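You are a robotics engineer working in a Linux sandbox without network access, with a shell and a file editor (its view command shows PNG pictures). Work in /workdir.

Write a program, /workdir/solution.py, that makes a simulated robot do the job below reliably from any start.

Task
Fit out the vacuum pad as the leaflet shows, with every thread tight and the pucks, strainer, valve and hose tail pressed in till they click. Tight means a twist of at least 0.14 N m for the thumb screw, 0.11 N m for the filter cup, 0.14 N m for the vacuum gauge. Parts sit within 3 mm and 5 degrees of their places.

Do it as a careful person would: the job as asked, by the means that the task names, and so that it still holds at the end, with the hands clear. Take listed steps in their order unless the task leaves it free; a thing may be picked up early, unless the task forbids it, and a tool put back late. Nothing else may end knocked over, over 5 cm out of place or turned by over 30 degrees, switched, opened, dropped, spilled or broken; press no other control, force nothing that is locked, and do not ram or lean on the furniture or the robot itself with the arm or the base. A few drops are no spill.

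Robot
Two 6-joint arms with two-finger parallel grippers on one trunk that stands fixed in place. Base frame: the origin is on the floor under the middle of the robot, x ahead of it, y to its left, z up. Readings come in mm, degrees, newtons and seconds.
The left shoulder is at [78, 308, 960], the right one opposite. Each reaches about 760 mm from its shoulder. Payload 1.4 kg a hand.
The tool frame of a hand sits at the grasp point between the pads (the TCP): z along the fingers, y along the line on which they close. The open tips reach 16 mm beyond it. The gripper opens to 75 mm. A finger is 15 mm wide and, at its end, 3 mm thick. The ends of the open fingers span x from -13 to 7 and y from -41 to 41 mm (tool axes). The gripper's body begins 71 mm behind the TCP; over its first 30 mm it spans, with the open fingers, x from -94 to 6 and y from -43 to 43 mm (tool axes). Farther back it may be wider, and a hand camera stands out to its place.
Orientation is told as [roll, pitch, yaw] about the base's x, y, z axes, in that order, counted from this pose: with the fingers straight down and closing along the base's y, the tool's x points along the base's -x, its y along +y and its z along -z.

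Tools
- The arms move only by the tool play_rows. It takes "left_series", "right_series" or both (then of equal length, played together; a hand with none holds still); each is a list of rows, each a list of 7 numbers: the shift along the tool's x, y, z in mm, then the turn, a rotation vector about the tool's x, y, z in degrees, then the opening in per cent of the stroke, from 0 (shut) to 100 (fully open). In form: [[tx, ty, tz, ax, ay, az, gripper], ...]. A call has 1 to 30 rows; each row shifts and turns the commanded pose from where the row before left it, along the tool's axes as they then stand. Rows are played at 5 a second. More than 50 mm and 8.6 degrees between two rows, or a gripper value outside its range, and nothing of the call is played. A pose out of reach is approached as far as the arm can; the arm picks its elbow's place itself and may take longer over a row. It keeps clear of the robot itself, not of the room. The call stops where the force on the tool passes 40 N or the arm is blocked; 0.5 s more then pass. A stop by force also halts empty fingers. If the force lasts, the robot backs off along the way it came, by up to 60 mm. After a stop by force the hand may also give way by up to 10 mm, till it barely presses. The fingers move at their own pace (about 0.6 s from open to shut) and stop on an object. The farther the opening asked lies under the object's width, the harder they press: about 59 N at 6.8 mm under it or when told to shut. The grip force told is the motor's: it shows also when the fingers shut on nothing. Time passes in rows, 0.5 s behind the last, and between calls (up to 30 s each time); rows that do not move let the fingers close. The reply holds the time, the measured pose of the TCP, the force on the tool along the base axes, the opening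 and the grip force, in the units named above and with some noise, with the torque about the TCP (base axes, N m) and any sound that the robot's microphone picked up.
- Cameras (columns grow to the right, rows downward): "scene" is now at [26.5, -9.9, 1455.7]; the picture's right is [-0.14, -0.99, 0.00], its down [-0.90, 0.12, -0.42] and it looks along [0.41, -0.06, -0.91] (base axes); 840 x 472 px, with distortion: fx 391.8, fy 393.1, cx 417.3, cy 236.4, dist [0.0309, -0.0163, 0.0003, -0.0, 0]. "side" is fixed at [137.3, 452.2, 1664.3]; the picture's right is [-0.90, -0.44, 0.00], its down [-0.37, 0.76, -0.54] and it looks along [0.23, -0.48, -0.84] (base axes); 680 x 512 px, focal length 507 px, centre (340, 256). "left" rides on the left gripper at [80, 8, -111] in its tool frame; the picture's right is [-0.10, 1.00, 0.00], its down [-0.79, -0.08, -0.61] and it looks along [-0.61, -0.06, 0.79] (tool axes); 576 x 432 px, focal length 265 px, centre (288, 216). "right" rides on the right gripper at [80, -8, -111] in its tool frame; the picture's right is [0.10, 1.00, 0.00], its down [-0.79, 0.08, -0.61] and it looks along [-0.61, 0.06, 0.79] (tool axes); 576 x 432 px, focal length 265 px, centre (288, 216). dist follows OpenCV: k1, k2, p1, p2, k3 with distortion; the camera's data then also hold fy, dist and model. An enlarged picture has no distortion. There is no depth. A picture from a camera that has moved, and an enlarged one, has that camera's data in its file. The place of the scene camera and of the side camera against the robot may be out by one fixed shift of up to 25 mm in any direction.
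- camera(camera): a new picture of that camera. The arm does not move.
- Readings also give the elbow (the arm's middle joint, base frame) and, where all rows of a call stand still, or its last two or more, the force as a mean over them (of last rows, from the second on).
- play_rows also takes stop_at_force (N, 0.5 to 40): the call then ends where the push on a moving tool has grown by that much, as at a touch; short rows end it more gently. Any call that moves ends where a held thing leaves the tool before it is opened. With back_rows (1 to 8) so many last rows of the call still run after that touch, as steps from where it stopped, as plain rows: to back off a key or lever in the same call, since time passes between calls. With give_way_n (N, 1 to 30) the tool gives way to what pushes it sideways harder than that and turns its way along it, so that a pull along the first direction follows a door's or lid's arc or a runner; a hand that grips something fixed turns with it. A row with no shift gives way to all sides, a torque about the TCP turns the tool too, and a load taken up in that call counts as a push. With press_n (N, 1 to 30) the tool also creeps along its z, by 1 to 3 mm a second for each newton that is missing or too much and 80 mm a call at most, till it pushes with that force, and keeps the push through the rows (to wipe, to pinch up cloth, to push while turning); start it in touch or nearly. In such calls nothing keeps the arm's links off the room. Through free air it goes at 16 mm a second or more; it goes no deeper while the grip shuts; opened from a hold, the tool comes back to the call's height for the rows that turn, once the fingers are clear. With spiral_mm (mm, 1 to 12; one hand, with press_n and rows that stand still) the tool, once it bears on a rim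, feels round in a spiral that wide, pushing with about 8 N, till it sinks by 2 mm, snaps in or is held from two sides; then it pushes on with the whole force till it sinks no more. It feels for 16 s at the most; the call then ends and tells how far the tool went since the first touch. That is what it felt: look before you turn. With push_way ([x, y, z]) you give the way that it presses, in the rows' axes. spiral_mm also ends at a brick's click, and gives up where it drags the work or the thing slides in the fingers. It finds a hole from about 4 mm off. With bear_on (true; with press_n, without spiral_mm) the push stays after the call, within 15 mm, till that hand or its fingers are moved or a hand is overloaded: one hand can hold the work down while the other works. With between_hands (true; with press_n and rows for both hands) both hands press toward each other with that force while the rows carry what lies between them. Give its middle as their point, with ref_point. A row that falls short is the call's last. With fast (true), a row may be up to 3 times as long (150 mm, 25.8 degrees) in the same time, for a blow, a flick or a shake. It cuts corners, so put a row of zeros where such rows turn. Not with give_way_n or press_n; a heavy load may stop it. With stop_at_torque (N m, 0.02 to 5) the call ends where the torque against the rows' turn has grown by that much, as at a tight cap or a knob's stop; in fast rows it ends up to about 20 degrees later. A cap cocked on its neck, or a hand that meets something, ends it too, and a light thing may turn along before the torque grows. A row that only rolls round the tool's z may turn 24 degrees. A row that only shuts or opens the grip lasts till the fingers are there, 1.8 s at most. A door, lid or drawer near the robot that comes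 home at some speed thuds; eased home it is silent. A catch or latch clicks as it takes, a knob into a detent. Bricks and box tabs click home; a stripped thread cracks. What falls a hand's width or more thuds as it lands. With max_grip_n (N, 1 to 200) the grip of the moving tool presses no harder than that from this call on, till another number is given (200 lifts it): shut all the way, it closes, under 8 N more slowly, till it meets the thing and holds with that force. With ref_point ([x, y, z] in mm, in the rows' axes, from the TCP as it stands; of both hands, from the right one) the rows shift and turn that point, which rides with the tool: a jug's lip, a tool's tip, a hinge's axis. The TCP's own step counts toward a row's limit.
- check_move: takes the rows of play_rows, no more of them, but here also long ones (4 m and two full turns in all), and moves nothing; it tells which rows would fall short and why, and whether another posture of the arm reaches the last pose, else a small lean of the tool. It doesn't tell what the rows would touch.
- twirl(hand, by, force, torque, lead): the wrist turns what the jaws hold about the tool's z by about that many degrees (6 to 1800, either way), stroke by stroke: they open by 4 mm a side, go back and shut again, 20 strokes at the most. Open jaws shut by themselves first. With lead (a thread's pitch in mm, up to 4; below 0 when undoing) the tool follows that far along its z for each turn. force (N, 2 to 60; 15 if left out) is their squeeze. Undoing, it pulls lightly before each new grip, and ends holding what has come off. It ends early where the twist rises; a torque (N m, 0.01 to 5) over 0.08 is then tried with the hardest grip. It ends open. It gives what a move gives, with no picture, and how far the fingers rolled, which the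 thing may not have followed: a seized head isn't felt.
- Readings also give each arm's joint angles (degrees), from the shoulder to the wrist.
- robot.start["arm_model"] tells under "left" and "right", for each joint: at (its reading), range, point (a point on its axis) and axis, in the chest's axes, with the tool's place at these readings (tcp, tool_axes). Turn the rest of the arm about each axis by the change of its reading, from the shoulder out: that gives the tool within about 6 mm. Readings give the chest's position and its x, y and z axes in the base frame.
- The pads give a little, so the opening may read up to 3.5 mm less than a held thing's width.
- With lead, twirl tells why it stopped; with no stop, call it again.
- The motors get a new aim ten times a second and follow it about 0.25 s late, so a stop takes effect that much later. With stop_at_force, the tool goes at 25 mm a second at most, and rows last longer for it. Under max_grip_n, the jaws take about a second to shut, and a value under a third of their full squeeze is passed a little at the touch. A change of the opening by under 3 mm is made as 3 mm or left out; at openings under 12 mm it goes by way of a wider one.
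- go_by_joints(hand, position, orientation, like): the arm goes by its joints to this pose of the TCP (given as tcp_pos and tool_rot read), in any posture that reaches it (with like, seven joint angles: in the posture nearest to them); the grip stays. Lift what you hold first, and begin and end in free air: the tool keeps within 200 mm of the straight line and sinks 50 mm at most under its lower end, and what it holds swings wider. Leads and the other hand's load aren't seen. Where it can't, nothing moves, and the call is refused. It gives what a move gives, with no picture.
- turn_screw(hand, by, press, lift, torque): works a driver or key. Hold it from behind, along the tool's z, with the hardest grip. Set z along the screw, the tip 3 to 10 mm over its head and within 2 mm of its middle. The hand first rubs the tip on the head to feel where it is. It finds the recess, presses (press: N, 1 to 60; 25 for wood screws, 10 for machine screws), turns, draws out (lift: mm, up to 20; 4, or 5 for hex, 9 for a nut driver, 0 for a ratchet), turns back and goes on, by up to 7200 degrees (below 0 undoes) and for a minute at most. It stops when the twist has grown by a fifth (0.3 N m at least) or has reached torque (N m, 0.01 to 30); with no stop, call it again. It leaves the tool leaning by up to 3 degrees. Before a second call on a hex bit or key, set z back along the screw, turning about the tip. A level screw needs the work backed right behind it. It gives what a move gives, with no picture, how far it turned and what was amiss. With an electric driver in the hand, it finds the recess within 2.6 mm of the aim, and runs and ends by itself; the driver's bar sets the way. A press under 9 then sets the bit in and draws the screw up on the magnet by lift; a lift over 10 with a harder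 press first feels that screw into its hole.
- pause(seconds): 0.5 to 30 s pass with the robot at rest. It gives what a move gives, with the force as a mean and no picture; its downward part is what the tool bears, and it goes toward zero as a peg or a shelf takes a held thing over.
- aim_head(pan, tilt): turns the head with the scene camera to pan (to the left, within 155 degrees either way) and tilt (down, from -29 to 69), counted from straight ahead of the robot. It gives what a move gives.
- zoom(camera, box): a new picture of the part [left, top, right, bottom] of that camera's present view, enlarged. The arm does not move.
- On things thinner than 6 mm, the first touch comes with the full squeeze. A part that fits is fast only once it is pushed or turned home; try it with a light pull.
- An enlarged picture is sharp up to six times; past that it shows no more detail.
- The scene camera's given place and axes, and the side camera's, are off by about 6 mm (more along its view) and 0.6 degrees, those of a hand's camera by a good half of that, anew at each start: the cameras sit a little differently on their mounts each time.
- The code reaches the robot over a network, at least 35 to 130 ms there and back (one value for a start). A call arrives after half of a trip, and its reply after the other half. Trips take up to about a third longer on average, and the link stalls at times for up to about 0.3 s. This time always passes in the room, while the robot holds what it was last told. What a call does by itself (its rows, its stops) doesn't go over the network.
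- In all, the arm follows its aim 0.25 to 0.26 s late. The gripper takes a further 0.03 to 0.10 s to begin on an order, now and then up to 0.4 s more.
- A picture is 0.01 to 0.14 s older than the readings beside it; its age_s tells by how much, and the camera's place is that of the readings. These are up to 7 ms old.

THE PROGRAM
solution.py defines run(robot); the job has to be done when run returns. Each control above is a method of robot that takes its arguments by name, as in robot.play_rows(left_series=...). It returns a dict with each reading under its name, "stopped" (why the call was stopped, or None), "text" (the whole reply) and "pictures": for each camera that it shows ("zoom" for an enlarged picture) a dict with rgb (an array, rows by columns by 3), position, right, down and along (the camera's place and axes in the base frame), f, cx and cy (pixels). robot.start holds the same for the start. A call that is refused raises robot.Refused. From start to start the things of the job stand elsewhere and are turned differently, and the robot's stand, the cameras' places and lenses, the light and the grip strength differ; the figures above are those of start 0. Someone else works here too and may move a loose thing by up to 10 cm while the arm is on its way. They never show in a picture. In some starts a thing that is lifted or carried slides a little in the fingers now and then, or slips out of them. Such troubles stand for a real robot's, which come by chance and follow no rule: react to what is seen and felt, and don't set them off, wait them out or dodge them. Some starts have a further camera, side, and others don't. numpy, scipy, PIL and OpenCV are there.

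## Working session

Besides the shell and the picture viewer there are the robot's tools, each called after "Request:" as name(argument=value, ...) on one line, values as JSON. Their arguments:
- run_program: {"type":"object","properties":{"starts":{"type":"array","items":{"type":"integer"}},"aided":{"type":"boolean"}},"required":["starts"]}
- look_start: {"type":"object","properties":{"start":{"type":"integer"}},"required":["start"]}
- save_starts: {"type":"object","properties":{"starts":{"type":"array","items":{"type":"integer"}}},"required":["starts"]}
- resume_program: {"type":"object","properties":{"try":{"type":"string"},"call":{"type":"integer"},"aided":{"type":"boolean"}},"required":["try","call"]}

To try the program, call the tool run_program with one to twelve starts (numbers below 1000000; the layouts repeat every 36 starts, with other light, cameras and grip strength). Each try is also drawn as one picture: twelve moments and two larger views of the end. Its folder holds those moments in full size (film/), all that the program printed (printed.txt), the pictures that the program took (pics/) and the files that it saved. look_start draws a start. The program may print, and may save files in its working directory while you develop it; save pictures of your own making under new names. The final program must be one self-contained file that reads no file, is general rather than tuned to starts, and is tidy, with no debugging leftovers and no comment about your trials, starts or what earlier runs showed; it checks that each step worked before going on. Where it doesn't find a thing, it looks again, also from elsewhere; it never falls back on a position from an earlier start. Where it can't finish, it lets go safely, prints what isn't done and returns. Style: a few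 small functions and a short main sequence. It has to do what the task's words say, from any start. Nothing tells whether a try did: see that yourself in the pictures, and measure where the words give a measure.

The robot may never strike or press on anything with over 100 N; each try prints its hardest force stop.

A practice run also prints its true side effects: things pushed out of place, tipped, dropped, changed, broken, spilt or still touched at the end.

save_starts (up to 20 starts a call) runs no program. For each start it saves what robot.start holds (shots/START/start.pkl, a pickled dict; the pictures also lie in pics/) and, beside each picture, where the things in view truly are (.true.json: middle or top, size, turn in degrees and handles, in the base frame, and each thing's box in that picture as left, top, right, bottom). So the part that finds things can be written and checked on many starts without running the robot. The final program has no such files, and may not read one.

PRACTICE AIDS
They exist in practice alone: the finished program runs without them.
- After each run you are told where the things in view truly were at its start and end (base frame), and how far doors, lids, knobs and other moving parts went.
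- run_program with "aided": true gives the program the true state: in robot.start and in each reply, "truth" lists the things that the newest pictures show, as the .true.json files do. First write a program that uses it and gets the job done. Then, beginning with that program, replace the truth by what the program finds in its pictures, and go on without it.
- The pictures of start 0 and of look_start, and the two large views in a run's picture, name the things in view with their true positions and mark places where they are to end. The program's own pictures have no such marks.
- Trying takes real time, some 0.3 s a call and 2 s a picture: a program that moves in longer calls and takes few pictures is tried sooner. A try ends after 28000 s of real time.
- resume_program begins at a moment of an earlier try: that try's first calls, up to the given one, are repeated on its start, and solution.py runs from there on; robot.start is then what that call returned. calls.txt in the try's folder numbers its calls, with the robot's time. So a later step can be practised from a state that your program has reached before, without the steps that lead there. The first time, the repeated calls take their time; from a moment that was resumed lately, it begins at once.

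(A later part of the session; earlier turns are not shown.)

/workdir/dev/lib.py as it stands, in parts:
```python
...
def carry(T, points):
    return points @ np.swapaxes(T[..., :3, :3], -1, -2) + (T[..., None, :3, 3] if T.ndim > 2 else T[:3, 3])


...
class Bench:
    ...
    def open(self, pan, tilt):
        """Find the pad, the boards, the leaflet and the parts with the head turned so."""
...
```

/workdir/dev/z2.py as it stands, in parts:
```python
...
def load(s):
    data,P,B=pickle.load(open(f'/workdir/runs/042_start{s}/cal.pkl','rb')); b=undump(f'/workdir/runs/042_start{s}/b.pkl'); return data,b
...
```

```bash
cd /workdir; cat src/b_shapes.py
```

```text
# ---------------------------------------------------------------- shapes of the things

def box(material, xs, ys, zs):
    return material, np.array(list(itertools.product(xs, ys, zs)), float)


def lathe(material, profile, at=np.eye(4), sides=32):
    """A convex piece turned about z from a profile of (radius, height) pairs."""
    around = turn(Z, np.arange(sides) * 360 / sides)[:, :3, 0]
    return material, carry(at, np.vstack([r * around + z * Z for r, z in profile]))


def drum(material, radius, low, high, chamfer=0.0, **options):
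    profile = [(radius - chamfer, low), (radius, low + chamfer), (radius, high - chamfer), (radius - chamfer, high)]
    return lathe(material, sorted(set(profile)), **options)


def hole(material, x, y, z, radius):
    """A round mark on a level face; it runs clockwise, as the material lies outside."""
    return material, np.array([x, y, z]) + radius * turn(Z, np.arange(20) * -18)[:, :3, 0]


def frame(material, x, y, z, way):
    """A rectangular mark on a level face, with the material inside (way 1) or outside (way -1)."""
    return material, np.array([[x, y, z], [-x, y, z], [-x, -y, z], [x, -y, z]], float)[::way]


def skin(corners, spacing):
    """Points spread over the surface of a convex piece."""
    points = []
    for triangle in corners[ConvexHull(corners).simplices]:
        n = int(norm(triangle - np.roll(triangle, 1, 0), axis=1).max() / spacing) + 1
        points += [np.array([i, j, n - i - j]) / n @ triangle for i in range(n + 1) for j in range(n + 1 - i)]
    points = np.vstack([corners, points])
    return points[np.unique(np.rint(points / spacing * 1.3), axis=0, return_index=True)[1]]


class Shape:
    """A rigid body made of convex pieces, with samples along its edges and marks."""

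    def __init__(self, pieces, marks=(), spacing=1.5):
        self.pieces, self.planes, edges = pieces, [], []
        for material, corners in pieces:
            hull = ConvexHull(corners)
            self.planes.append(np.unique(hull.equations.round(5), axis=0))
            for face, others in enumerate(hull.neighbors):
                for k, other in enumerate(others):
                    a, b = hull.equations[[face, other], :3]
                    if face < other and a @ b < 0.9999:
                        edges.append((material, *corners[np.delete(hull.simplices[face], k)], a, b, a + b))
        for material, line in marks:
            edges += [(material, p, q, Z, Z, np.cross(q - p, Z)) for p, q in zip(line, np.roll(line, -1, 0))]
        material, start, end, face_a, face_b, outward = (np.array(column) for column in zip(*edges))
        length = norm(end - start, axis=1)
        count = np.ceil(length / spacing).astype(int)
        edge, part = np.repeat(np.arange(len(count)), count), np.concatenate([(np.arange(n) + 0.5) / n for n in count])
        self.points = start[edge] + (end - start)[edge] * part[:, None]
        self.material, self.length = material[edge], (length / count)[edge]
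        self.tangent, self.outward = unit(end - start)[edge], unit(outward)[edge]
        self.face_a, self.face_b = face_a[edge], face_b[edge]
        bend = (self.face_a * self.face_b).sum(1)
        self.drawn = (bend < 0.3) | (bend > 0.9999)
        self.rim = ~self.drawn & (bend < 0.75) & (np.maximum(abs(self.face_a[:, 2]), abs(self.face_b[:, 2])) > 0.99)
        self.holes = np.reshape([line.mean(0) for _, line in marks if len(line) > 4], (-1, 3))
        self.corners = np.vstack([corners for _, corners in pieces])
        self.middle = (self.corners.min(0) + self.corners.max(0)) / 2
        self.radius = norm(self.corners - self.middle, axis=1).max()
        self.skin = np.vstack([skin(corners, 5 * spacing) for _, corners in pieces])

    def blocks(self, points, eye):
        """Which of the points this shape hides from the eye (both in its own frame)."""
        hidden, ray = np.zeros(len(points), bool), eye - points
        for (material, _), planes in zip(self.pieces, self.planes):
            if material != "clear":
                height, climb = points @ planes[:, :3].T + planes[:, 3] + 0.06, ray @ planes[:, :3].T
                cross = -height / np.where(climb == 0, 1e-9, climb)
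                hidden |= np.where(climb < 0, cross, 0).max(1, initial=0) < np.where(climb < 0, 0.7, cross).min(1)
        return hidden


class Thing:
    def __init__(self, kind, T, shape=None):
        self.kind, self.T, self.shape = kind, T, shape or SHAPES[kind]
        self.score = self.quality = self.shown = 0  # how well it matched a picture, and how much of its outline showed
        self.threaded = False  # whether it has been turned into a thread

    def middle(self):
        return carry(self.T, self.shape.middle)

    def hides(self, points, eye):
        back = inv(self.T)
        return self.shape.blocks(carry(back, points), carry(back, eye))

    def outline(self, eye, others=(), rims=False):
        """Indices of the edge samples that show from the eye, with or without the soft rims of round faces."""
        shape, own_eye = self.shape, carry(inv(self.T), eye)
        a, b = (((own_eye - shape.points) * face).sum(1) > 0 for face in (shape.face_a, shape.face_b))
        index = np.flatnonzero((a != b) | (a & b & shape.drawn) | (rims & shape.rim & (a & b | (shape.material == "clear"))))
        index = index[~shape.blocks(shape.points[index], own_eye)]
        for other in others:
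            index = index[~other.hides(carry(self.T, shape.points[index]), eye)]
        return index


PUCK_HOLES = list(itertools.product((38, -38), (27, -27)))
BOARD = box("pine", (-140, 140), (-115, 115), (0, 18))
PLATE = box("metal", (-89.3, 89.3), (-74.7, 74.7), (-17, 0))
SIDEWAYS = pose([0, 0, 8.5]) @ turn(X, -90)
SHAPES = {
    "pad": Shape([PLATE, box("wood", (-106, 134), (-183, 87), (-37, -17))],
                 [frame("metal", 81.6, 66.6, 0, -1), frame("metal", 68.4, 53.4, 0, 1), hole("metal", 0, 0, 0, 6)]
                 + [hole("metal", x, y, 0, 3.3) for x, y in PUCK_HOLES]
                 + [hole("wood", 114, y, -17, 4.5) for y in (-50, 50)]
                 + [hole("wood", x, -145, -17, 3) for x in (-40, 40)], spacing=3),
    "plate": Shape([PLATE], spacing=8),
    "left board": Shape([BOARD], [hole("pine", -110, y, 18, 3.6) for y in (75, 25, -25, -75)]
                        + [hole("pine", x, -90, 18, 4.6) for x in (-20, 80)], spacing=4),
    "right board": Shape([BOARD, drum("beech", 3.5, 18, 29, at=pose([-11, 81, 0]), sides=8)],
                         [hole("pine", -110, y, 18, r) for y, r in ((80, 4.6), (25, 6.2), (-30, 3.3), (-85, 3.3))]
                         + [hole("pine", x, 80, 18, 4.6) for x in (-60, 100)], spacing=4),
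    "leaflet": Shape([("paper", carry(turn(Y, 29), box("paper", (0, 2), (-217, 217), (0, 302))[1])),
                      box("paper", (15, 190), (-217, 217), (0, 3))], spacing=8),
    "manifold": Shape([box("metal", (-82, 82), (-18, 18), (0, 24)), box("metal", (-55, 55), (-48, -18), (0, 6)),
                       drum("brass", 14, 24, 30, 0.8, at=pose(-28 * X)), drum("brass", 3.5, 30, 41, 0.8, at=pose(-28 * X)),
                       drum("brass", 7, 18, 34, at=SIDEWAYS, sides=6), drum("brass", 2.5, 34, 46, 0.6, at=SIDEWAYS)],
                      [hole("metal", x, 0, 24, 4.6) for x in (-67, 22, 66.5)] + [hole("metal", x, -36, 6, 3.8) for x in (-40, 40)],
                      spacing=2.5),
    "screw": Shape([drum("black", 11, 20, 32, 0.8), drum("black", 6.5, 0, 20), drum("steel", 2.5, -14, 0, 0.6)]),
    "puck": Shape([drum("blue", 10, 0, 8, 0.8), drum("blue", 3, -9, 0, 0.6)]),
    "strainer": Shape([drum("bronze", 9.5, 0, 8, 0.8), drum("bronze", 5.5, -8, 0, 0.6)]),
    "long strip": Shape([box("black", (-81, 81), (-5.7, 5.7), (-6.1, 6.1))], spacing=2),
    "short strip": Shape([box("black", (-53, 53), (-5.7, 5.7), (-6.1, 6.1))], spacing=2),
    "fence": Shape([box("beech", (-70, 70), (-7.6, 7.6), (0, 35.6))]
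                   + [drum("beech", 4, -12, 0, 0.6, at=pose(x * X)) for x in (-50, 50)], spacing=2),
    "cartridge": Shape([drum("cream", 9, 0, 24, 0.5)], [hole("cream", 0, 0, 24, 4)]),
    "cup": Shape([drum("clear", 18, 0, 36.8, 0.5), drum("clear", 18, 36.8, 40, 0.5)]),
    "gauge": Shape([drum("black", 21, 11, 30, 1.8), drum("brass", 7, 0, 11, sides=6), drum("brass", 4, -11, 0, 0.6)],
                   [hole("black", 0, 0, 30, 19.2), ("paper", hole("paper", 0, 0, 30, 19.2)[1][::-1])]),
    "hose tail": Shape([drum("brass", 7.5, 0, 14, 0.8), drum("brass", 4.2, 14, 32.5, 0.8), drum("brass", 4, -11, 0, 0.6)]),
    "valve": Shape([drum("red", 10, 18, 28, 1.2), drum("brass", 8, 0, 18, 0.6), drum("brass", 4, -11, 0, 0.6)]),
}

# how many there are, what gives them away, the size of such a patch, the quality of a sure match, tilts at which they lie
Part = collections.namedtuple("Part", "count clues patch sure rests")
PARTS = {
    "manifold": Part(1, ["brass"], 14, 0.62, []),
    "fence": Part(1, ["beech"], 30, 0.72, []),
    "puck": Part(4, ["blue"], 10, 0.7, [51, 90]),
    "valve": Part(1, ["red"], 8, 0.55, [80, 90]),
    "long strip": Part(2, ["black"], 10, 0.8, []),
    "short strip": Part(2, ["black"], 10, 0.76, []),
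    "gauge": Part(1, ["whiter", "black"], 30, 0.52, [54, 90]),
    "screw": Part(2, ["black"], 14, 0.62, [78, 90]),
    "strainer": Part(1, ["bronze"], 10, 0.72, [64, 90]),
    "hose tail": Part(1, ["brass"], 8, 0.62, [75, 90, 105]),
    "cartridge": Part(1, ["whiter"], 12, 0.6, [90]),
    "cup": Part(1, ["greener"], 30, 0.5, [90]),
}
WEIGHTS = {"manifold": 4.6}  # newtons

FINGER = [(16, -6, 3), (-12, -32, 7), (-42, -60, 17), (-58, -103, 22), (-71, -103, 22)]  # z, back edge, thickness


def finger_pieces(way, swell):
    rings = [box("dark", (back - swell, 6 + swell), (-way * swell / 2, way * (thick + swell)), (z,))[1] for z, back, thick in FINGER]
    return [("dark", np.vstack(pair)) for pair in zip(rings, rings[1:])]


FINGERS = {way: Shape(finger_pieces(way, 1.2), spacing=20) for way in (1, -1)}
PALM = [box("dark", (-106, 12), (-49, 49), (-121, -65)), box("dark", (-81, -7), (-38, 38), (-206, -109)),
        box("dark", (0, 108), (-30, 30), (-148, -100))]
FINGER_SKIN = np.vstack([skin(corners + [0, 0, extra], spacing)
                         for (_, corners), spacing, extra in zip(finger_pieces(1, 0), (6, 16, 30, 40), (0.7, 2, 5, 5))])
PALM_SKIN = np.vstack([skin(corners, 36) for _, corners in PALM])


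def hand_skin(*widths):
    """Points on a hand with its fingers at these widths, in the tool's frame."""
    return np.vstack([PALM_SKIN] + [(FINGER_SKIN + width / 2 * Y) * [1, way, 1] for width in widths for way in (1, -1)])


class Relief:
    """The height of the things over every square millimetre, also grown sideways by some margins."""

    CORNER, SIZE, MARGINS = np.array([0, -800]), np.array([1000, 1600]), (0, 1, 2, 4, 7)

    def __init__(self, things, table):
        self.table, height = table, np.full(self.SIZE, table, np.float32)
        height[:165] = 905  # the robot's stand
        self.holes = np.vstack([carry(thing.T, thing.shape.holes) for thing in things])
        for thing in things:
            for (_, corners), planes in zip(thing.shape.pieces, thing.shape.planes):
                corners = carry(thing.T, corners)[:, :2] - self.CORNER
                (x0, y0), (x1, y1) = np.clip([corners.min(0), corners.max(0) + 1], 0, self.SIZE).astype(int)
                planes = planes @ inv(thing.T)
                cells = np.mgrid[x0:x1, y0:y1].transpose(1, 2, 0) + self.CORNER
                rising = planes[:, 2] > -1e-3
                levels = -(cells @ planes[:, :2].T + planes[:, 3]) / np.where(rising, planes[:, 2].clip(1e-3), planes[:, 2])
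                top, bottom = levels[..., rising].min(-1), levels[..., ~rising].max(-1)
                if thing.kind == "pad":
                    x, y, z = np.moveaxis(carry(inv(thing.T), np.dstack([cells, top])), -1, 0)
                    top -= 5 * (z > -1) * (abs(np.maximum(abs(x) - 75, abs(y) - 60)) < 6.6)  # the groove
                height[x0:x1, y0:y1] = np.maximum(height[x0:x1, y0:y1], np.where(top > bottom, top, 0))
        discs = [cv2.getStructuringElement(cv2.MORPH_ELLIPSE, (2 * r + 1,) * 2) for r in self.MARGINS]
        self.heights = np.stack([cv2.dilate(height, disc) for disc in discs], -1)
        self.floor = cv2.erode(height, discs[2])

    def cells(self, points):
        return tuple(np.moveaxis(np.clip(np.rint(points[..., :2]).astype(int) - self.CORNER, 0, self.SIZE - 1), -1, 0))

    def under(self, points):
        return self.heights[self.cells(points)]

    def depth(self, points):
        """How deep points lie in the things, not counting those that just graze a side."""
        return self.floor[self.cells(points)] - points[..., 2]

    def rest(self, thing):
        """The pose in which a thing comes to rest when it is let down from about its present one."""
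        T, points = thing.T, thing.shape.points[::2]
        if T[2, 2] > 0.9 and points[:, 2].min() < -8:
            near_hole = norm(carry(T, points)[:, None, :2] - self.holes[:, :2], axis=2).min(1) < 9
            points = points[(points[:, 2] > -0.1) | ~near_hole]
        for reach in 4, 2, 0.7, 0.3:
            tilts = np.mgrid[-3:4, -3:4, :1].reshape(3, -1).T * reach
            poses = about(carry(T, thing.shape.middle), turn(tilts)) @ T
            lifts = self.depth(carry(poses, points)).max(1)
            best = (lifts + 0.04 * norm(tilts, axis=1)).argmin()
            T = pose(lifts[best] * Z) @ poses[best]
        return T

    def sink(self, poses, points, eye):
        """The poses, each moved along the eye's line of sight to the lowest place that is free for its points."""
        placed = carry(poses, points)
        rays = placed.mean(1) - eye
        heights = self.table + np.array([0, 6, 12, 18, 20, 28, 37, 50])[:, None] - placed[..., 2].min(1)
        shifts = rays * (heights / rays[:, 2])[..., None]
        buried = (self.depth(placed + shifts[:, :, None]) > 1.5).mean(-1)
        return pose(shifts[np.maximum(buried, 0.06).argmin(0), np.arange(len(poses))]) @ poses

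    def bears(self, poses, points):
        """Whether, in each pose, the points rest on something on all sides of their middle."""
        placed = carry(poses, points)
        touching = placed[..., 2] < self.under(placed)[..., 3] + 4
        spans = (placed - placed.mean(1, keepdims=True)) @ turn(Z, np.arange(0, 360, 30))[:, :3, 0].T
        return ((spans > -8) & touching[..., None]).any(1).all(1)

    def room(self, poses, points):
        """For each pose, how many of the margins its points keep; 0 is a collision."""
        kept = []
        for chunk in np.array_split(poses, len(poses) // 500 + 1):
            placed = carry(chunk, points)
            kept.append((placed[..., 2:] > self.under(placed)).all(1).sum(1))
        return np.concatenate(kept)
```

```bash
cd /workdir; cat src/f_plan.py
```

```text
# ---------------------------------------------------------------- choosing grasps

HOVER = 45  # how far above a grasp the hand arrives and leaves
RESTAGE = 10  # the cost of setting a part down to take it anew, on the scale of the costs below
ROOM_COSTS = np.array([np.inf, 9, 5, 2.5, 1, 0])
SPINS, HALF_TURNS = turn(Z, np.arange(0, 360, 15)), turn(np.vstack([np.zeros(3), Z, X, Y]), 180)
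ROUND = {  # heights and widths at which the fingers may close on the round parts, the best first
    "puck": [(4, 20), (-6, 6)], "strainer": [(4, 19), (-5, 11)], "screw": [(26, 22), (8, 13)], "gauge": [(21, 42)],
    "hose tail": [(7, 15), (25, 8.4)], "valve": [(23, 20), (8, 16)], "cartridge": [(17, 18)], "cup": [(28, 36)],
}
Grasp = collections.namedtuple("Grasp", "cost effort hand tool width opening")
Push = collections.namedtuple("Push", "cost hand tool shift")
Grips = collections.namedtuple("Grips", "T width cost")  # tool poses in a part's frame


def symmetries(kind):
    if kind == "cartridge":
        return np.vstack([SPINS, SPINS @ about(12 * Z, turn(X, 180))])
    return SPINS if kind in ROUND else HALF_TURNS[:{"manifold": 1, "fence": 2}.get(kind, 4)]


def waists(kind):
    """Where the fingers may close on a part: a frame whose y is their way, the width, a cost, the pitches about y."""
    shape, around, above = SHAPES[kind], np.arange(-180, 180, 10), np.arange(-50, 51, 10)
    if kind in ROUND:
        return ([(pose(height * Z), width, rank, around) for rank, (height, width) in enumerate(ROUND[kind])]
                + [(T, np.ptp(shape.corners[:, 2]), 5, [90]) for T in pose(shape.middle) @ turn(X, [90, -90])])
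    if kind == "manifold":
        return [(pose([x, 0, 18]) @ T, 36, abs(x) / 15, above) for x in (-32, -20, 18, 30) for T in HALF_TURNS[:2]]
    if kind == "fence":
        return [(pose([x, 0, 27]), 16, abs(x) / 20, above) for x in range(-50, 51, 25)]
    places = shape.radius * np.array([-0.6, -0.3, 0, 0.3, 0.6])
    return [(pose(x * X) @ turn(X, roll) @ pose(3.5 * Z), width, abs(x) / 15, above)
            for x in places for roll, width in ((0, 12), (90, 13))]


@functools.cache
def grips_for(kind):
    """The grips on a part in which the fingers touch nothing of it but the waist."""
    found, profile = [], np.array(FINGER[::-1]).T
    for (frame, width, cost, pitches), (depth, risk), aside in itertools.product(
            waists(kind), ((2, 3), (4, 1), (7, 0.2), (11, 0)), (-3, 0, 3)):
        for T in frame @ turn(Y, pitches) @ pose(axes=DOWN) @ pose([aside, 0, depth - 16]):
            x, y, z = carry(inv(T), SHAPES[kind].skin).T
            if not ((z < 18) & (x < 8) & (x > np.interp(z, *profile[:2]) - 2) & (abs(y) > width / 2 + 0.5)).any():
                found.append((T, width, cost + risk + abs(aside) / 3))
    return Grips(*map(np.array, zip(*found)))


def hover(tools, height=HOVER):
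    """Tool poses drawn back upward in the plane of the fingers."""
    across = tools[..., :3, 1]
    return pose(height * unit(Z - across * across[..., 2:])) @ tools


def tool_costs(hand, tools, widths, relief):
    """How awkward each tool pose is with the fingers at these widths; infinite where it can't be taken."""
    margin = np.minimum(hand.reach(tools)[1], hand.reach(hover(tools))[1] + 2)
    points, fine = hand_skin(*widths), np.flatnonzero(margin > 1)
    fine = fine[relief.room(tools[fine], points[ConvexHull(points).vertices[::2]]) > 0]
    costs = np.full(len(tools), np.inf)
    costs[fine] = ROOM_COSTS[relief.room(tools[fine], points)] + 14 / (margin[fine] + 1)
    return costs + (angle_between(tools[:, :3, 2], -Z) / 25) ** 2


def ways(hand, kind, grips, places, relief, slack, slant=0.36):
    """For each place of a part and each grip, the cost and the tool pose of the best way to have it there.

    The fingers open by slack, and their way may be out of level by slant."""
    held = symmetries(kind)[:, None] @ grips.T
    rise = np.tensordot(places[:, 2, :3], held[..., :3, 1:3], (1, 2))
    place, spin, grip = np.nonzero((abs(rise[..., 0]) < slant) & (rise[..., 1] < -0.3) & np.isfinite(grips.cost))
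    costs = np.full(rise.shape[:3], np.inf)
    for width in np.unique(grips.width[grip]):
        index = tuple(column[grips.width[grip] == width] for column in (place, spin, grip))
        tools = places[index[0]] @ held[index[1:]]
        costs[index] = tool_costs(hand, tools, (width, width + slack), relief) + 8 * abs(tools[:, 2, 1])
    return costs.min(1), lambda place, grip: places[place] @ held[costs[place, :, grip].argmin(), grip]


def levelled(thing):
    """A part's pose; a round one is spun about its axis until its y is level."""
    if thing.kind not in ROUND:
        return thing.T
    x, y, z = thing.T[:3, 2]
    return pose(thing.T[:3, 3]) @ turn(Z, np.degrees(np.arctan2(y, x))) @ turn(Y, np.degrees(np.arccos(min(z, 1))))


def lay_downs(kind):
    """Ways to set a part down: its attitude as the fingers open, the one it comes to rest in, and how far that is."""
    if "strip" in kind:
        return [(turn(X, roll), turn(X, rest), abs(roll - rest)) for roll, rest in ((0, 0), (30, 0), (-30, 0), (90, 90))]
    if kind not in ROUND:
        return [(np.eye(4), np.eye(4), 0)]
    rests = PARTS[kind].rests + [0] * (kind in ("cartridge", "cup"))
    return [(turn(Y, tilt), turn(Y, rest), abs(tilt - rest)) for rest in rests for tilt in {0, rest, rest + 12}]


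TIP_SIDES = np.array([side for z, half, back in ((14, 3.3, -8), (7, 4.3, -14), (-6, 6.1, -26)) for side in (
    ([0, 0.99, 0.14], [0, half, z]), ([0, -0.99, 0.14], [0, -half, z]), (X, [6, 0, z]), ([-0.73, 0, 0.68], [back, 0, z]))])


def behind(thing, heading, random, count=2500):
    """Tool poses with a side of the shut fingers just behind a part, to push it along the heading, and how ill each does."""
    attitudes = turn(random.normal(0, 38, (count, 3)) * [1, 1, 0]) @ turn(Z, random.uniform(0, 360, count)) @ pose(axes=DOWN)
    normals, spots = np.moveaxis(TIP_SIDES[random.integers(len(TIP_SIDES), size=count)], 1, 0)
    x, y, z = carry(attitudes, normals[:, None])[:, 0].T
    askew = random.uniform(-20, 20, count)
    attitudes = turn(Z, np.degrees(np.arctan2(heading[1], heading[0]) - np.arctan2(y, x)) + askew) @ attitudes
    points = carry(thing.T, thing.shape.skin) - thing.middle()
    points = points[abs(points @ np.cross(Z, heading)) < 6]
    ahead = carry(attitudes, normals[:, None])[:, 0] @ points.T
    weights = np.exp(ahead.min(1, keepdims=True) - ahead)
    touch = thing.middle() + weights @ points / weights.sum(1, keepdims=True)
    fine = (z < 0.2) & (z > -0.93) & (attitudes[:, 2, 2] < -0.25)
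    return (pose(touch - 7 * heading) @ attitudes @ pose(-spots))[fine], (4 * z ** 2 + (askew / 15) ** 2 + (spots[:, 2] > 10))[fine]


class Route:
    """The ways of a part to its goal, straight or by way of a free spot where it is taken anew."""

    def __init__(self, hands, kind, goal, relief, spots):
        self.hands, self.kind, self.goal, self.relief, self.spots = hands, kind, goal, relief, spots

    def straight(self, hand, grips):
        """For each grip the cost of ending at the goal, and a function that gives the tool pose there."""
        if self.goal is None:
            return np.full(len(grips.T), np.inf), None
        costs, tool = ways(hand, self.kind, grips, self.goal[None], self.relief, 7, 0.1)
        slant = angle_between(grips.T[:, :3, 2], -Z)
        grazing = angle_between(grips.T[:, :3, :3] @ hand.mount[:3, 3], Z) * (self.kind not in ("cartridge", "long strip", "short strip"))
        costs = costs[0] + (np.minimum(slant, 180 - slant) / 22) ** 2 + (np.maximum(grazing - 60, 0) / 12) ** 2
        return costs, lambda grip: tool(0, grip)

    def stops(self):
        """Poses in which the part may be set down, those it then rests in, and the cost of going on from there."""
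        shape, grips, downs, rests, costs = SHAPES[self.kind], grips_for(self.kind), [], [], []
        moves = (pose(self.spots)[:, None] @ turn(Z, np.arange(0, 360, 30))).reshape(-1, 4, 4)
        for *attitude, fall in lay_downs(self.kind):
            down, rest = (moves @ pose(-carry(T, shape.middle) * [1, 1, 0] - carry(T, shape.corners)[:, 2].min() * Z) @ T
                          for T in attitude)
            ground = self.relief.under(carry(rest, shape.skin)) - moves[:, None, 2, 3:]
            flat = (ground[..., -1].max(1) < 2) & ((ground[..., 0] > -2).mean(1) > 0.8)
            clearance = 1 + fall / 7 * ("strip" in self.kind)
            downs.append(pose(clearance * Z) @ down[flat]), rests.append(rest[flat]), costs.append(np.full(flat.sum(), fall / 6))
        downs, rests, costs = map(np.concatenate, (downs, rests, costs))
        unique, index = np.unique(rests.round(3), axis=0, return_inverse=True)
        onward = 3 * RESTAGE + angle_between(unique[:, :3, 2], Z) / 8 + norm(abs(unique[:, :2, 3]) - [370, 300], axis=1) / 40
        for hand in self.hands:
            ending = grips.cost + self.straight(hand, grips)[0]
            best = np.argsort(ending)[:90]
            wanted = Grips(grips.T[best], grips.width[best], ending[best])
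            onward = np.minimum(onward, (ways(hand, self.kind, wanted, unique, self.relief, 12)[0] + wanted.cost).min(1))
        return downs, rests, RESTAGE + costs + onward[index.ravel()]

    def by_stop(self, hand, grips):
        """For each grip the cost of the way by a stop, and a function that gives the tool pose and the rest there."""
        downs, rests, onward = self.stops
        costs, tool = ways(hand, self.kind, grips, downs, self.relief, 7, 0.9 if "strip" in self.kind else 0.36)
        costs = costs + onward[:, None]
        return costs.min(0, initial=np.inf), lambda grip: (tool(costs[:, grip].argmin(), grip), rests[costs[:, grip].argmin()])

    def grasp(self, thing, relief, random):
        """The best way to take a part up: its cost, the hand, the tool pose, the width and the opening; or None."""
        grips, place, starts = grips_for(self.kind), levelled(thing)[None], []
        for hand, slack in itertools.product(self.hands, (16, 7)):
            costs, tool = ways(hand, self.kind, grips, place, relief, slack)
            starts.append((hand, slack, costs[0] + grips.cost + 20 / slack + random.uniform(0, 0.6, len(grips.T)), tool))
        onward = {hand: self.straight(hand, grips)[0] for hand in self.hands}
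        least = {hand: np.min([costs for other, _, costs, _ in starts if other is hand], 0) for hand in self.hands}
        direct = min((least[hand] + onward[hand]).min() for hand in self.hands)
        for hand in self.hands:
            if least[hand].min() + RESTAGE + 8 < direct:
                best = np.argsort(least[hand] + 100 * np.maximum(least[hand] - least[hand].min() - 14, 0))[:120]
                wanted = Grips(grips.T[best], grips.width[best], least[hand][best])
                onward[hand][best] = np.minimum(onward[hand][best], self.by_stop(hand, wanted)[0])
        hand, slack, costs, tool = min(starts, key=lambda start: (start[2] + onward[start[0]]).min())
        grip = (costs + onward[hand]).argmin()
        cost, width = costs[grip] + onward[hand][grip], grips.width[grip]
        return Grasp(cost, costs[grip], hand, tool(0, grip), width, width + slack) if np.isfinite(cost) else None

    def prospects(self, thing, shifts):
        """Roughly what it would cost to take a part, were it moved by each of the shifts."""
        grips = grips_for(self.kind)
        some = Grips(*(column[::len(grips.T) // 130 + 1] for column in grips))
        places = pose(shifts) @ levelled(thing)
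        costs = [40 + abs(norm((thing.middle() + shifts - arm_base(hand.side))[:, :2], axis=1) - 370) / 4 for hand in self.hands]
        for hand in self.hands:
            onward = some.cost + np.minimum(self.straight(hand, some)[0], RESTAGE)
            costs.append((ways(hand, self.kind, some, places, self.relief, 16)[0] + onward).min(1))
        return np.min(costs, 0)

    def push(self, thing, relief, bounds, random):
        """The best way to shove a part over level ground, within bounds, to where it is easier to take; or None."""
        points, middle = carry(thing.T, thing.shape.skin), thing.middle()
        shifts = SPINS[:, None, :3, 0] * np.arange(5, 221, 5)[:, None]
        free = self.relief.depth(points + shifts[:, :, None]).max(-1) < max(self.relief.depth(points).max(), 0) + 1.5
        free &= abs(self.relief.under(middle + shifts)[..., 0] - self.relief.under(middle)[0]) < 7
        free &= ((middle + shifts >= np.minimum(bounds[0], middle)) & (middle + shifts <= np.maximum(bounds[1], middle))).all(-1)
        shifts, free = shifts[:, 3::4], free.cumprod(1)[:, 3::4] > 0
        hopes, best = np.full(free.shape, np.inf), Push(np.inf, None, None, None)
        hopes[free] = self.prospects(thing, shifts[free]) + norm(shifts[free], axis=1) / 30
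        for k in np.argsort(hopes.min(1)):
            if hopes[k].min() + 1 > best.cost:
                break
            tools, flaws = behind(thing, unit(shifts[k, 0]), random)
            for hand in self.hands:
                costs = tool_costs(hand, tools, [0], relief)
                for shift, hope in zip(shifts[k, free[k]], hopes[k]):
                    fine = np.isfinite(costs)
                    costs[fine] = np.maximum(costs[fine], tool_costs(hand, pose(shift) @ tools[fine], [0], self.relief))
                    pick = (costs + flaws).argmin()
                    if hope + (costs + flaws)[pick] / 2 < best.cost:
                        best = Push(hope + (costs + flaws)[pick] / 2, hand, tools[pick], shift)
        return best if best.hand else None
```

```bash
cd /workdir/dev; cat > t1.py <<'E'
from ex import *
import glob
for d in ['046_start6','044_start7','044_start8','044_start4','044_start2']:
    last=None
    for f in sorted(glob.glob(f'/workdir/runs/{d}/sh/*aim.pkl')):
        D=pickle.load(open(f,'rb'))
        th=[t for t in D['things'] if 'strip' in t[0]]
        if not th: continue
        fing=[o for o in D['others'] if o[2]]
        if not fing: print(f,[t[0] for t in D['things']],[o[0] for o in D['others']]); break
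        T=th[0][1]; F=fing[0][1]
        tips=carry(inv(T)@F,np.array([[6,0,16],[-6,0,16]]))
        s=str(np.round(tips[:,[0,2]].ravel(),0))
        if s!=last: print(d,f[-11:-8],th[0][0],tips.ravel())
        last=s
E
OMP_NUM_THREADS=1 python3 t1.py | head -70
```

```text
046_start6 017 long strip [-8.   4.9 -0.4  3.9  4.9  1.6]
046_start6 018 long strip [-8.   4.9 -0.5  3.8  4.9  1.5]
046_start6 019 long strip [-8.   4.8 -0.7  3.8  4.8  1.2]
046_start6 025 long strip [-6.9  4.9 -0.6  5.1  4.9 -0.7]
046_start6 026 long strip [-5.9  4.9 -0.7  6.1  4.9 -0.7]
046_start6 027 long strip [-6.6  4.9 -0.7  5.4  4.9 -0.8]
046_start6 033 long strip [-7.3  5.  -0.2  4.7  4.9 -0.2]
046_start6 037 long strip [-7.4  4.7 -0.8  4.6  4.7 -0.8]
046_start6 041 long strip [-8.   4.7 -0.9  4.   4.7 -0.9]
046_start6 042 long strip [-7.3  4.8 -1.1  4.7  4.8 -1.2]
046_start6 044 long strip [-8.   4.6 -1.9  4.   4.6 -1.9]
046_start6 049 long strip [-6.1  4.9 -0.4  5.9  4.9 -0.5]
046_start6 050 long strip [-5.8  4.9 -0.7  6.2  4.9 -0.7]
046_start6 057 long strip [-7.   5.  -0.6  5.   4.9 -0.6]
046_start6 058 long strip [-6.3  4.9 -0.6  5.7  4.9 -0.7]
046_start6 059 long strip [-6.9  4.9 -0.7  5.1  4.9 -0.7]
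046_start6 065 long strip [-8.2  4.9 -0.7  3.7  4.9  1.4]
046_start6 067 long strip [-8.2  5.  -0.5  3.7  4.9  1.5]
046_start6 068 long strip [-8.2  5.  -0.4  3.6  4.9  1.6]
046_start6 073 long strip [-2.3  4.9 -0.3  9.5  4.9  1.9]
046_start6 074 long strip [-0.7  4.9 -0.3 11.1  4.9  1.8]
046_start6 075 long strip [-0.2  4.9 -0.3 11.6  4.9  1.8]
046_start6 076 long strip [-2.5  4.9 -0.4  9.3  4.9  1.7]
046_start6 077 long strip [-2.   4.9 -0.5  9.8  4.9  1.6]
046_start6 081 long strip [-2.9  4.9 -0.4  8.9  4.9  1.7]
046_start6 082 long strip [-0.8  4.9 -0.6 11.   4.8  1.5]
046_start6 083 long strip [-0.3  4.9 -0.5 11.6  4.9  1.5]
046_start6 084 long strip [-2.8  4.9 -0.6  9.   4.8  1.5]
046_start6 085 long strip [-3.   4.9 -0.5  8.8  4.9  1.6]
046_start6 089 long strip [-2.5  4.6 -1.4  9.3  4.6  0.6]
046_start6 090 long strip [-0.5  4.5 -2.2 11.3  4.5 -0.1]
046_start6 091 long strip [-4.2  4.5 -2.5  7.6  4.5 -0.4]
046_start6 092 long strip [-4.2  4.5 -2.8  7.6  4.5 -0.7]
046_start6 097 long strip [-3.1  4.9 -0.6  8.7  4.9  1.5]
046_start6 099 long strip [-0.3  4.9 -0.8 11.5  4.9  1.2]
046_start6 100 long strip [-3.2  4.9 -0.7  8.6  4.9  1.4]
046_start6 105 long strip [-4.   4.9 -0.6  7.8  4.9  1.5]
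046_start6 106 long strip [-2.3  4.9 -0.5  9.5  4.9  1.6]
046_start6 107 long strip [-4.1  4.9 -0.5  7.8  4.9  1.6]
046_start6 108 long strip [-2.2  4.9 -0.5  9.6  4.9  1.6]
046_start6 109 long strip [-4.   4.9 -0.5  7.8  4.9  1.5]
046_start6 113 short strip [-5.7  5.1  0.5  6.1  5.1  2.6]
046_start6 115 short strip [-5.7  5.1  0.5  6.1  5.   2.6]
046_start6 117 short strip [-5.6  4.7 -0.1  6.2  4.7  2. ]
046_start6 121 short strip [-3.3  5.   0.3  8.5  5.   2.5]
046_start6 123 short strip [-3.2  5.   0.1  8.6  4.9  2.4]
046_start6 125 short strip [-2.9  4.9 -0.3  8.9  4.9  1.9]
046_start6 129 short strip [-4.5  4.9 -0.5  7.3  4.9  1.6]
046_start6 130 short strip [-4.3  4.6 -1.2  7.5  4.6  0.9]
046_start6 137 short strip [-2.8  4.5 -0.9  8.9  4.5  1.8]
046_start6 140 short strip [-2.8  4.6 -1.3  8.8  4.7  1.4]
046_start6 145 short strip [ 3.3 -5.   0.2 -8.5 -5.   2.3]
046_start6 146 short strip [ 3.3 -5.   0.2 -8.5 -5.   2.3]
046_start6 147 short strip [ 3.4 -4.6 -0.3 -8.4 -4.6  1.8]
046_start6 148 short strip [ 3.2 -5.  -0.1 -8.6 -5.   2. ]
046_start6 149 short strip [ 3.2 -4.7 -0.6 -8.7 -4.7  1.5]
046_start6 153 short strip [-5.1  5.   0.1  6.7  5.   2.3]
046_start6 154 short strip [-4.9  4.9 -0.2  6.9  4.9  1.9]
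046_start6 161 short strip [-5.1  5.  -0.4  6.9  5.  -0.3]
046_start6 162 short strip [-5.3  4.6 -1.   6.7  4.6 -1. ]
046_start6 169 short strip [ 4.8 -5.1 -0.1 -7.2 -5.  -0.1]
046_start6 177 short strip [ 4.2 -5.   0.3 -7.8 -5.   0.3]
046_start6 178 short strip [ 4.2 -5.  -0.1 -7.8 -4.9  0. ]
046_start6 179 short strip [ 4.2 -5.   0.  -7.8 -4.9  0.1]
046_start6 180 short strip [ 4.3 -4.7 -0.7 -7.7 -4.7 -0.4]
046_start6 181 short strip [ 4.  -4.7 -0.9 -8.  -4.7 -0.6]
046_start6 185 short strip [ 3.7 -5.   0.  -8.3 -5.   0. ]
046_start6 186 short strip [ 3.9 -4.9 -0.3 -8.1 -4.9 -0.2]
046_start6 188 short strip [ 3.5 -4.9 -0.6 -8.5 -4.8 -0.5]
046_start6 189 short strip [ 3.6 -4.9 -0.5 -8.4 -4.9 -0.5]
```

```bash
cd /workdir/dev; OMP_NUM_THREADS=1 python3 t1.py | grep 044 | head -40; ls ../runs/044_start7/sh | grep aim | head -80 | tr '\n' ' '; cat ../src/g_bench.py
```

```text
046_start6 044 long strip [-8.   4.6 -1.9  4.   4.6 -1.9]
044_start7 065 long strip [ 4.6 -5.  -0.4 -7.4 -5.  -0.3]
044_start7 066 long strip [ 4.6 -5.  -0.7 -7.4 -5.  -0.6]
044_start7 070 long strip [54.9 -4.8 -2.6 43.1 -4.9 -0.5]
044_start7 075 short strip [-4.1  5.  -2.3  7.7  5.  -0.2]
044_start7 076 short strip [-4.1  5.  -2.6  7.7  5.  -0.4]
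044_start7 080 short strip [-7.4  5.1 -0.3  4.6  5.1 -0.2]
044_start7 081 short strip [-7.1  5.1 -0.6  4.9  5.1 -0.4]
044_start8 062 long strip [-5.6  4.8 -1.1  6.4  4.8 -1.1]
044_start8 063 long strip [-4.5  4.7 -1.6  7.5  4.7 -1.6]
044_start8 067 long strip [-4.2  4.8 -1.7  7.6  4.8  0.4]
044_start8 072 short strip [ 5.3 -4.8 -1.3 -6.5 -4.8  0.9]
044_start8 077 short strip [-6.8  4.8 -0.7  5.2  4.8 -0.7]
044_start4 053 long strip [-2.7  5.2 -2.1  9.1  5.1  0. ]
044_start4 054 long strip [-0.5  5.  -2.6 11.3  5.  -0.4]
044_start4 055 long strip [-0.5  5.  -2.7 11.3  5.  -0.5]
044_start4 056 long strip [-2.7  5.  -3.1  9.1  4.9 -0.9]
044_start4 057 long strip [-2.2  4.9 -3.3  9.6  4.9 -1.1]
044_start4 061 long strip [-3.2  5.  -1.   8.8  4.9 -0.9]
044_start4 066 long strip [-3.4  5.  -2.2  8.4  4.9 -0. ]
044_start4 067 long strip [-5.2  4.9 -2.4  6.6  4.9 -0.2]
044_start4 071 short strip [ 4.3 -5.2 -1.  -7.6 -5.2  1.1]
044_start4 077 short strip [ 6.9 -5.3  1.4 -4.9 -5.3 -0.7]
044_start2 054 long strip [-6.1  5.1 -0.8  5.9  5.1 -0.8]
044_start2 067 short strip [ 5.8 -5.2 -1.4 -6.  -5.2  0.8]
044_start2 068 short strip [ 5.7 -5.1 -1.6 -6.1 -5.1  0.5]
044_start2 072 short strip [ 4.3 -5.2 -0.7 -7.5 -5.2  1.4]
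005_aim.jpg 005_aim.pkl 011_aim.jpg 011_aim.pkl 012_aim.jpg 012_aim.pkl 020_aim.jpg 020_aim.pkl 021_aim.jpg 021_aim.pkl 027_aim.jpg 027_aim.pkl 028_aim.jpg 028_aim.pkl 032_aim.jpg 032_aim.pkl 033_aim.jpg 033_aim.pkl 037_aim.jpg 037_aim.pkl 038_aim.jpg 038_aim.pkl 039_aim.jpg 039_aim.pkl 047_aim.jpg 047_aim.pkl 048_aim.jpg 048_aim.pkl 049_aim.jpg 049_aim.pkl 050_aim.jpg 050_aim.pkl 051_aim.jpg 051_aim.pkl 055_aim.jpg 055_aim.pkl 056_aim.jpg 056_aim.pkl 060_aim.jpg 060_aim.pkl 061_aim.jpg 061_aim.pkl 065_aim.jpg 065_aim.pkl 066_aim.jpg 066_aim.pkl 070_aim.jpg 070_aim.pkl 071_aim.jpg 071_aim.pkl 075_aim.jpg 075_aim.pkl 076_aim.jpg 076_aim.pkl 080_aim.jpg 080_aim.pkl 081_aim.jpg 081_aim.pkl 085_aim.jpg 085_aim.pkl 086_aim.jpg 086_aim.pkl 090_aim.jpg 090_aim.pkl 091_aim.jpg 091_aim.pkl 095_aim.jpg 095_aim.pkl 096_aim.jpg 096_aim.pkl 105_aim.jpg 105_aim.pkl 106_aim.jpg 106_aim.pkl 112_aim.jpg 112_aim.pkl 113_aim.jpg 113_aim.pkl 119_aim.jpg 119_aim.pkl # ---------------------------------------------------------------- what the robot knows of the table

TABLE_EDGE = 200  # how far the table reaches from the middle of the boards toward the robot


class Bench:
    """The things on the table, in a frame that is tied to the head camera and levelled by the pad."""

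    def __init__(self, robot):
        self.link, self.random = Link(robot), np.random.default_rng(0)
        self.hands = [Hand(self.link, name) for name in SIDES]
        self.pad, self.loose, self.fitted, self.doubted = None, [], [], []
        self.upset = False  # whether the table has to be surveyed anew
        self.failures = self.misses = 0  # how often the present step has failed, and how often by a missed grip

    def open(self, pan, tilt):
        """Find the pad, the boards, the leaflet and the parts with the head turned so."""
        for hand in self.hands:
            hand.park()
        self.link.call("aim_head", pan=pan, tilt=tilt)
        self.head = view_of(self.link.call("camera", camera="scene")["pictures"]["scene"])
        overview, view = self.photograph()
        levelling = about(view.eye, swing(self.pad.T[:3, 2], Z))
        self.head.C = overview.C = view.C = levelling @ view.C
        self.pad.T = levelling @ self.pad.T
        self.table = self.pad.T[2, 3] - PAD_HEIGHT
        middle = self.pad.middle() * [1, 1, 0] + self.table * Z
        self.boards = [find_fixture(view, f"{name} board", middle - 285 * side * Y, [self.pad]) for name, side in SIDES.items()]
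        self.homes = [board.T for board in self.boards]
        self.centre = np.mean(self.homes, 0)[:3, 3]
        self.leaflet = find_fixture(overview, "leaflet", self.centre + 185 * X, [self.pad])
        self.bounds = self.centre + [[40 - TABLE_EDGE, -520, -99], [300, 520, 99]]  # where a part is safe on the table
        self.view, self.overview = view, overview  # DEBUG
        self.find_parts(view)

    def things(self, *left_out):
        every = [self.pad, *self.boards, self.leaflet, *self.loose, *self.fitted]
        return [thing for thing in every if thing not in left_out and all(thing is not hand.held for hand in self.hands)]

    def relief(self, *left_out):
        return Relief(self.things(*left_out), self.table)

    def host(self, kind):
        return next(thing for thing in [self.pad, *self.fitted] if thing.kind == kind)

    def move_work(self, move):
        """Move the pad with all that is fitted to it."""
        for thing in self.pad, *self.fitted:
            thing.T = move @ thing.T

    def photograph(self):
        """An overview and a sharp view of the table from the head camera; also finds the pad in them."""
        head = self.head

        def enlarged(pixel, width):
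            return view_of(self.link.zoom("scene", np.array(pixel), width, head.size), head.C)

        overview = enlarged(head.centre, head.size[0])
        if self.pad is None:
            self.pad = Thing("pad", spot_pad(overview))
            self.corners = head.project(self.pad.middle() + list(itertools.product((-260, 400), (-560, 560), [-18])))
        low, high = np.maximum(self.corners.min(0), 0), np.minimum(self.corners.max(0), head.size)
        extent = head.size * head.focal / SHARP
        counts = np.ceil((high - low - 8) / (extent - 8)).astype(int)
        middles = itertools.product(*map(np.linspace, low + extent / 2, high - extent / 2, counts))
        view = stitch([enlarged(middle, extent[0]) for middle in middles], overview, SHARP)
        view.white = overview.white = plate_white(view, self.pad.T)
        if hasattr(self, "table"):
            pad = follow_flat(view, self.pad, self.fitted)
        else:
            pad = refine(view, self.pad, (), 14, (0.5, 0.5, 2), 16, (10, 1))
            pad = refine(view, pad, (), 4, (0.2, 0.2, 0.5), 4, (10, 1))
        self.move_work(pad.T @ inv(self.pad.T))
        return overview, view

    def survey(self):
        """Bring the places of all things up to date with the head camera."""
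        for hand in self.hands:
            hand.park(self.relief())
        _, view = self.photograph()
        for board in self.boards:
            board.T = follow_flat(view, board, [self.pad]).T
        ground, known, self.loose = [self.pad, *self.boards, *self.fitted], self.loose, []
        for thing in known:
            seen = locate(view, thing.kind, thing.T[None], 6, ground, (2, 2), 1, self.loose)
            if seen.quality > PARTS[thing.kind].sure - 0.06:
                self.loose.append(thing if norm(seen.middle() - thing.middle()) < 4 else seen)
        self.find_parts(view)
        self.view = view  # DEBUG
        shot("survey", view, self.things(self.leaflet))  # DEBUG

    def find_parts(self, view, hidden=(), strictness=0):
        """Look in a view for the parts that are neither fitted nor known to lie somewhere."""
        ground = [self.pad, *self.boards]
        relief = Relief(ground + self.fitted, self.table)
        points = view.on_level(np.mgrid[:view.size[0], :view.size[1]].T, self.table + 5) - self.centre
        free = (points[..., 0] > 5 - TABLE_EDGE) & (points[..., 0] < 330) & (abs(points[..., 1]) < 560)
        free &= ~cover(view, [self.leaflet, *hidden], 5) & (cv2.erode(view.rgb.max(2), np.ones((9, 9))) > 0)
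        maps = clue_maps(view, view.scale(view.on_level(view.size / 2, self.table)))
        maps["whiter"] *= ~cover(view, [Thing("plate", self.pad.T)], 2)
        for kind, part in PARTS.items():
            for _ in range(part.count - sum(thing.kind == kind for thing in self.loose + self.fitted)):
                taken = self.loose + self.fitted
                clue = sum(maps[name] for name in part.clues) * (free & ~cover(view, taken, 2))
                thing = find_part(view, kind, clue, ground, relief, taken, [other for other in self.doubted if other.kind == kind])
                if thing and thing.quality > strictness * part.sure:
                    self.loose.append(thing)
                    note("found", kind, thing.quality, thing.middle() - self.table * Z, angle_between(thing.T[:3, 2], Z))  # DEBUG

    def scout(self, kind):
        """Look for a part all over the table with the hands' cameras."""
        self.loose = [thing for thing in self.loose if thing.kind != kind or thing.quality > PARTS[kind].sure]
        for y, x in itertools.product((-420, -220, 0, 220, 420), (-110, 100)):
            if any(thing.kind == kind for thing in self.loose):
                return
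            point = self.centre + [x, y, 10]
            hand = self.nearest_hand(point)
            self.find_parts(self.visit(hand, point, 100), hand.fingers(), 1)
        raise Trouble(f"no {kind} is to be seen")

    def spots(self, relief, keep_out=0):
        """A few free, level places within easy reach, at least keep_out to the side of the pad's middle."""
        grid = np.mgrid[self.centre[0] - TABLE_EDGE + 60:560:20, -560:561:20, :1].reshape(3, -1).T
        disc = np.vstack([radius * SPINS[:, :3, 0] for radius in (0, 12, 24, 36)])
        heights = relief.under(grid[:, None] + disc)
        grid[:, 2] = heights[:, 0, 0]
        level = (heights[..., -1].max(1) - heights[..., 0].min(1) < 2) & (grid[:, 2] < self.table + PAD_HEIGHT + 2)
        grid = grid[level & (abs(grid[:, 1] - self.pad.middle()[1]) >= keep_out) & (abs(grid[:, 1] - self.centre[1]) < 520)]
        chosen = []
        for aim in itertools.product((330, 430), (-430, -280, -130, 130, 280, 430), [0]):
            chosen += [norm((grid - aim)[:, :2], axis=1).argmin()] if len(grid) else []
        return grid[np.unique(chosen).astype(int)]

    def route(self, kind, goal, *left_out, keep_out=0):
        relief = self.relief(*left_out)
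        return Route(self.hands, kind, goal, relief, self.spots(relief, keep_out))

    def nearest_hand(self, point):
        return min(self.hands, key=lambda hand: norm(point - arm_base(hand.side)))

    def outlooks(self, hand, point, distances, lean, relief):
        """Some tool poses from which the hand's camera sees the point."""
        random, n = self.random, 6000
        leans = turn(random.uniform(-lean, lean, (n, 3)) * [1, 1, 0]) @ turn(Z, random.uniform(-180, 180, n))
        ahead = carry(hand.mount, random.uniform(*distances, (n, 1)) * unit(np.array([0, -0.3, 1])))
        poses = pose(point) @ leans @ pose(axes=DOWN) @ pose(-ahead)
        poses = poses[hand.reach(poses)[1] > 8][:800]
        return poses[relief.room(pose([10, 0, -25]) @ poses, hand_skin(75)) == len(Relief.MARGINS)]

    def tour(self, hand, point, count, relief):
        """Outlooks on a point that are as unlike each other as may be, in a handy order."""
        poses = self.outlooks(hand, point, (190, 270), 32, relief)
        if len(poses) < count:
            return poses
        q = hand.reach(poses)[0] * [2, 1, 1, 1, 1.5, 0.6]
        chosen = [abs(hand.reach(poses)[0] - hand.joints()).max(1).argmin()]
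        while len(chosen) < count:
            chosen.append(np.min([norm(q - q[k], axis=1) for k in chosen], 0).argmax())
        for k in range(1, count):
            chosen[k:] = sorted(chosen[k:], key=lambda other: abs(q[other] - q[chosen[k - 1]]).max())
        return poses[chosen]

    def calibrate(self, hand, board):
        """Learn the arm's errors from its camera's views of the pad and of the board on its side."""
        relief = Relief(self.things(), self.table + 85)
        for _ in range(3):
            hand.forget()
            misses = []
            for fixture, count in (self.pad, 8), (board, 3):
                for target in self.tour(hand, fixture.middle() + 15 * Z, count, relief):
                    hand.travel(target, relief)
                    view, seen = hand.look(), Thing(fixture.kind, fixture.T)
                    if len(hand.sightings) < 4:
                        view.white = plate_white(view, self.pad.T)
                        seen = search(view, seen, hand.fingers(), 55)
                    seen = refine(view, seen, hand.fingers(), 18, 3, 8, (10, 10))
                    misses.append(norm(seen.middle() - fixture.middle()))
                    if seen.quality > 0.6 and (len(hand.sightings) < 4 or misses[-1] < 12):
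                        hand.learn(fixture.T @ inv(seen.T) @ view.C)
                        if fixture is self.pad:
                            hand.white = 350 * unit(plate_white(view, seen.T))
            note("calibrated", hand.name, np.array(misses), len(hand.sightings))  # DEBUG
            if len(hand.sightings) > 6 and np.median(misses[4:]) < 5:
                return hand.park(relief)
        raise Trouble(f"the {hand.name} hand's camera does not make out the pad")

    def use(self, hand):
        """Get the other arm out of the way."""
        for other in self.hands:
            if other is not hand and not other.parked:
                other.park(self.relief())

    def visit(self, hand, point, radius):
        """A close view of what lies within a radius of a point, from as steeply above as the hand can get."""
        relief = self.relief()
        poses = self.outlooks(hand, point, 150 + radius + np.array([0, 40]), 55, relief)
        if not len(poses):
            raise Trouble(f"the place is out of the {hand.name} hand's sight")
        slant = angle_between((poses @ hand.mount)[:, :3, 3] - point, Z)
        way = abs(hand.reach(poses)[0] - hand.joints()).max(1) / (6 + 30 * self.failures)
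        self.use(hand)
        hand.travel(poses[(abs(slant - 30).clip(4) + way).argmin()], relief, 60)
        return hand.look(point, radius + 28)

    def around(self, hand, thing):
        """What may hide a thing from the hand's camera."""
        near = [other for other in self.things(thing, self.leaflet)
                if norm(other.middle() - thing.middle()) < other.shape.radius + thing.shape.radius + 15]
        return hand.fingers() + near

    def confirm(self, thing, seen):
        """Take over the pose in which a loose part was seen, or give the part up as lost."""
        note(" seen", thing.kind, seen.quality, seen.shown / seen.shape.radius, seen.middle() - thing.middle(), angle_between(seen.T[:3, 2], Z))  # DEBUG
        if not convincing(seen, min(0.02 * self.failures, 0.1)):
            self.loose.remove(thing)
            self.doubted.append(thing)
            raise Trouble(f"the {thing.kind} is not where it was")
        twins = seen.T @ turn(X, [0, 90] if "strip" in thing.kind else [0])
        thing.T, thing.quality = max(twins, key=lambda T: abs(T[:3, 2] @ thing.T[:3, 2])), seen.quality

    def inspect(self, hand, thing):
        """Make out from close by how a loose part lies."""
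        view = self.visit(hand, thing.middle(), thing.shape.radius)
        seen = recognise(view, thing, self.around(hand, thing), self.relief(thing))
        shot("inspect", view, [seen], thing=thing, others=self.around(hand, thing), head=self.view)  # DEBUG
        self.confirm(thing, seen)

    def sight_held(self, hand, view):
        """Correct where the held part sits in the fingers, between which it may have turned or slid."""
        held, tool = hand.held, hand.pose()

        def located(pitches, play):
            poses = tool @ about(12 * Z, turn(Y, pitches)) @ hand.hold
            return locate(view, held.kind, poses, 4, hand.fingers(), (1.5, 0.4, 1.5, 0.05, play, 0.2), 2, axes=tool[:3, :3])

        kept, turned = located([0], 0.6), located([0, 5, -5, 10, -10, 17, -17, 25, -25, 34, -34, 44, -44], 5)
        seen = turned if turned.quality > kept.quality + 0.04 else kept
        note(" held", seen.quality, gap(hand.hold, inv(tool) @ seen.T))  # DEBUG
        if seen.quality > 0.4:
            held.T, hand.hold = seen.T, inv(tool) @ seen.T

    def sight_work(self, hand, kind, point, half=80):
        """A view of a point of the work, in which its pad or manifold and any held part are located again."""
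        view, host = hand.look(point, half), self.host(kind)
        others = hand.fingers() + [thing for thing in (*self.fitted, hand.held) if thing and thing is not host]
        for radius, least in (10, 0.55), (30, 0.62), (5, 0.45):
            seen = refine(view, host, others, radius, (0, 0, radius / 12), 0, (3, 3, 1.5, 0.3, 0.3, 0.7))
            note(" work", kind, seen.quality, gap(host.T, seen.T))  # DEBUG
            if seen.quality > least:
                self.move_work(seen.T @ inv(host.T))
                break
        else:
            shot("lost work", view, [seen], others=others)  # DEBUG
            if not self.failures:
                raise Trouble(f"the {kind} is not where it was")
        if hand.held:
            self.sight_held(hand, view)
            shot("aim", view, [host, hand.held], others=others)  # DEBUG
        return view
```

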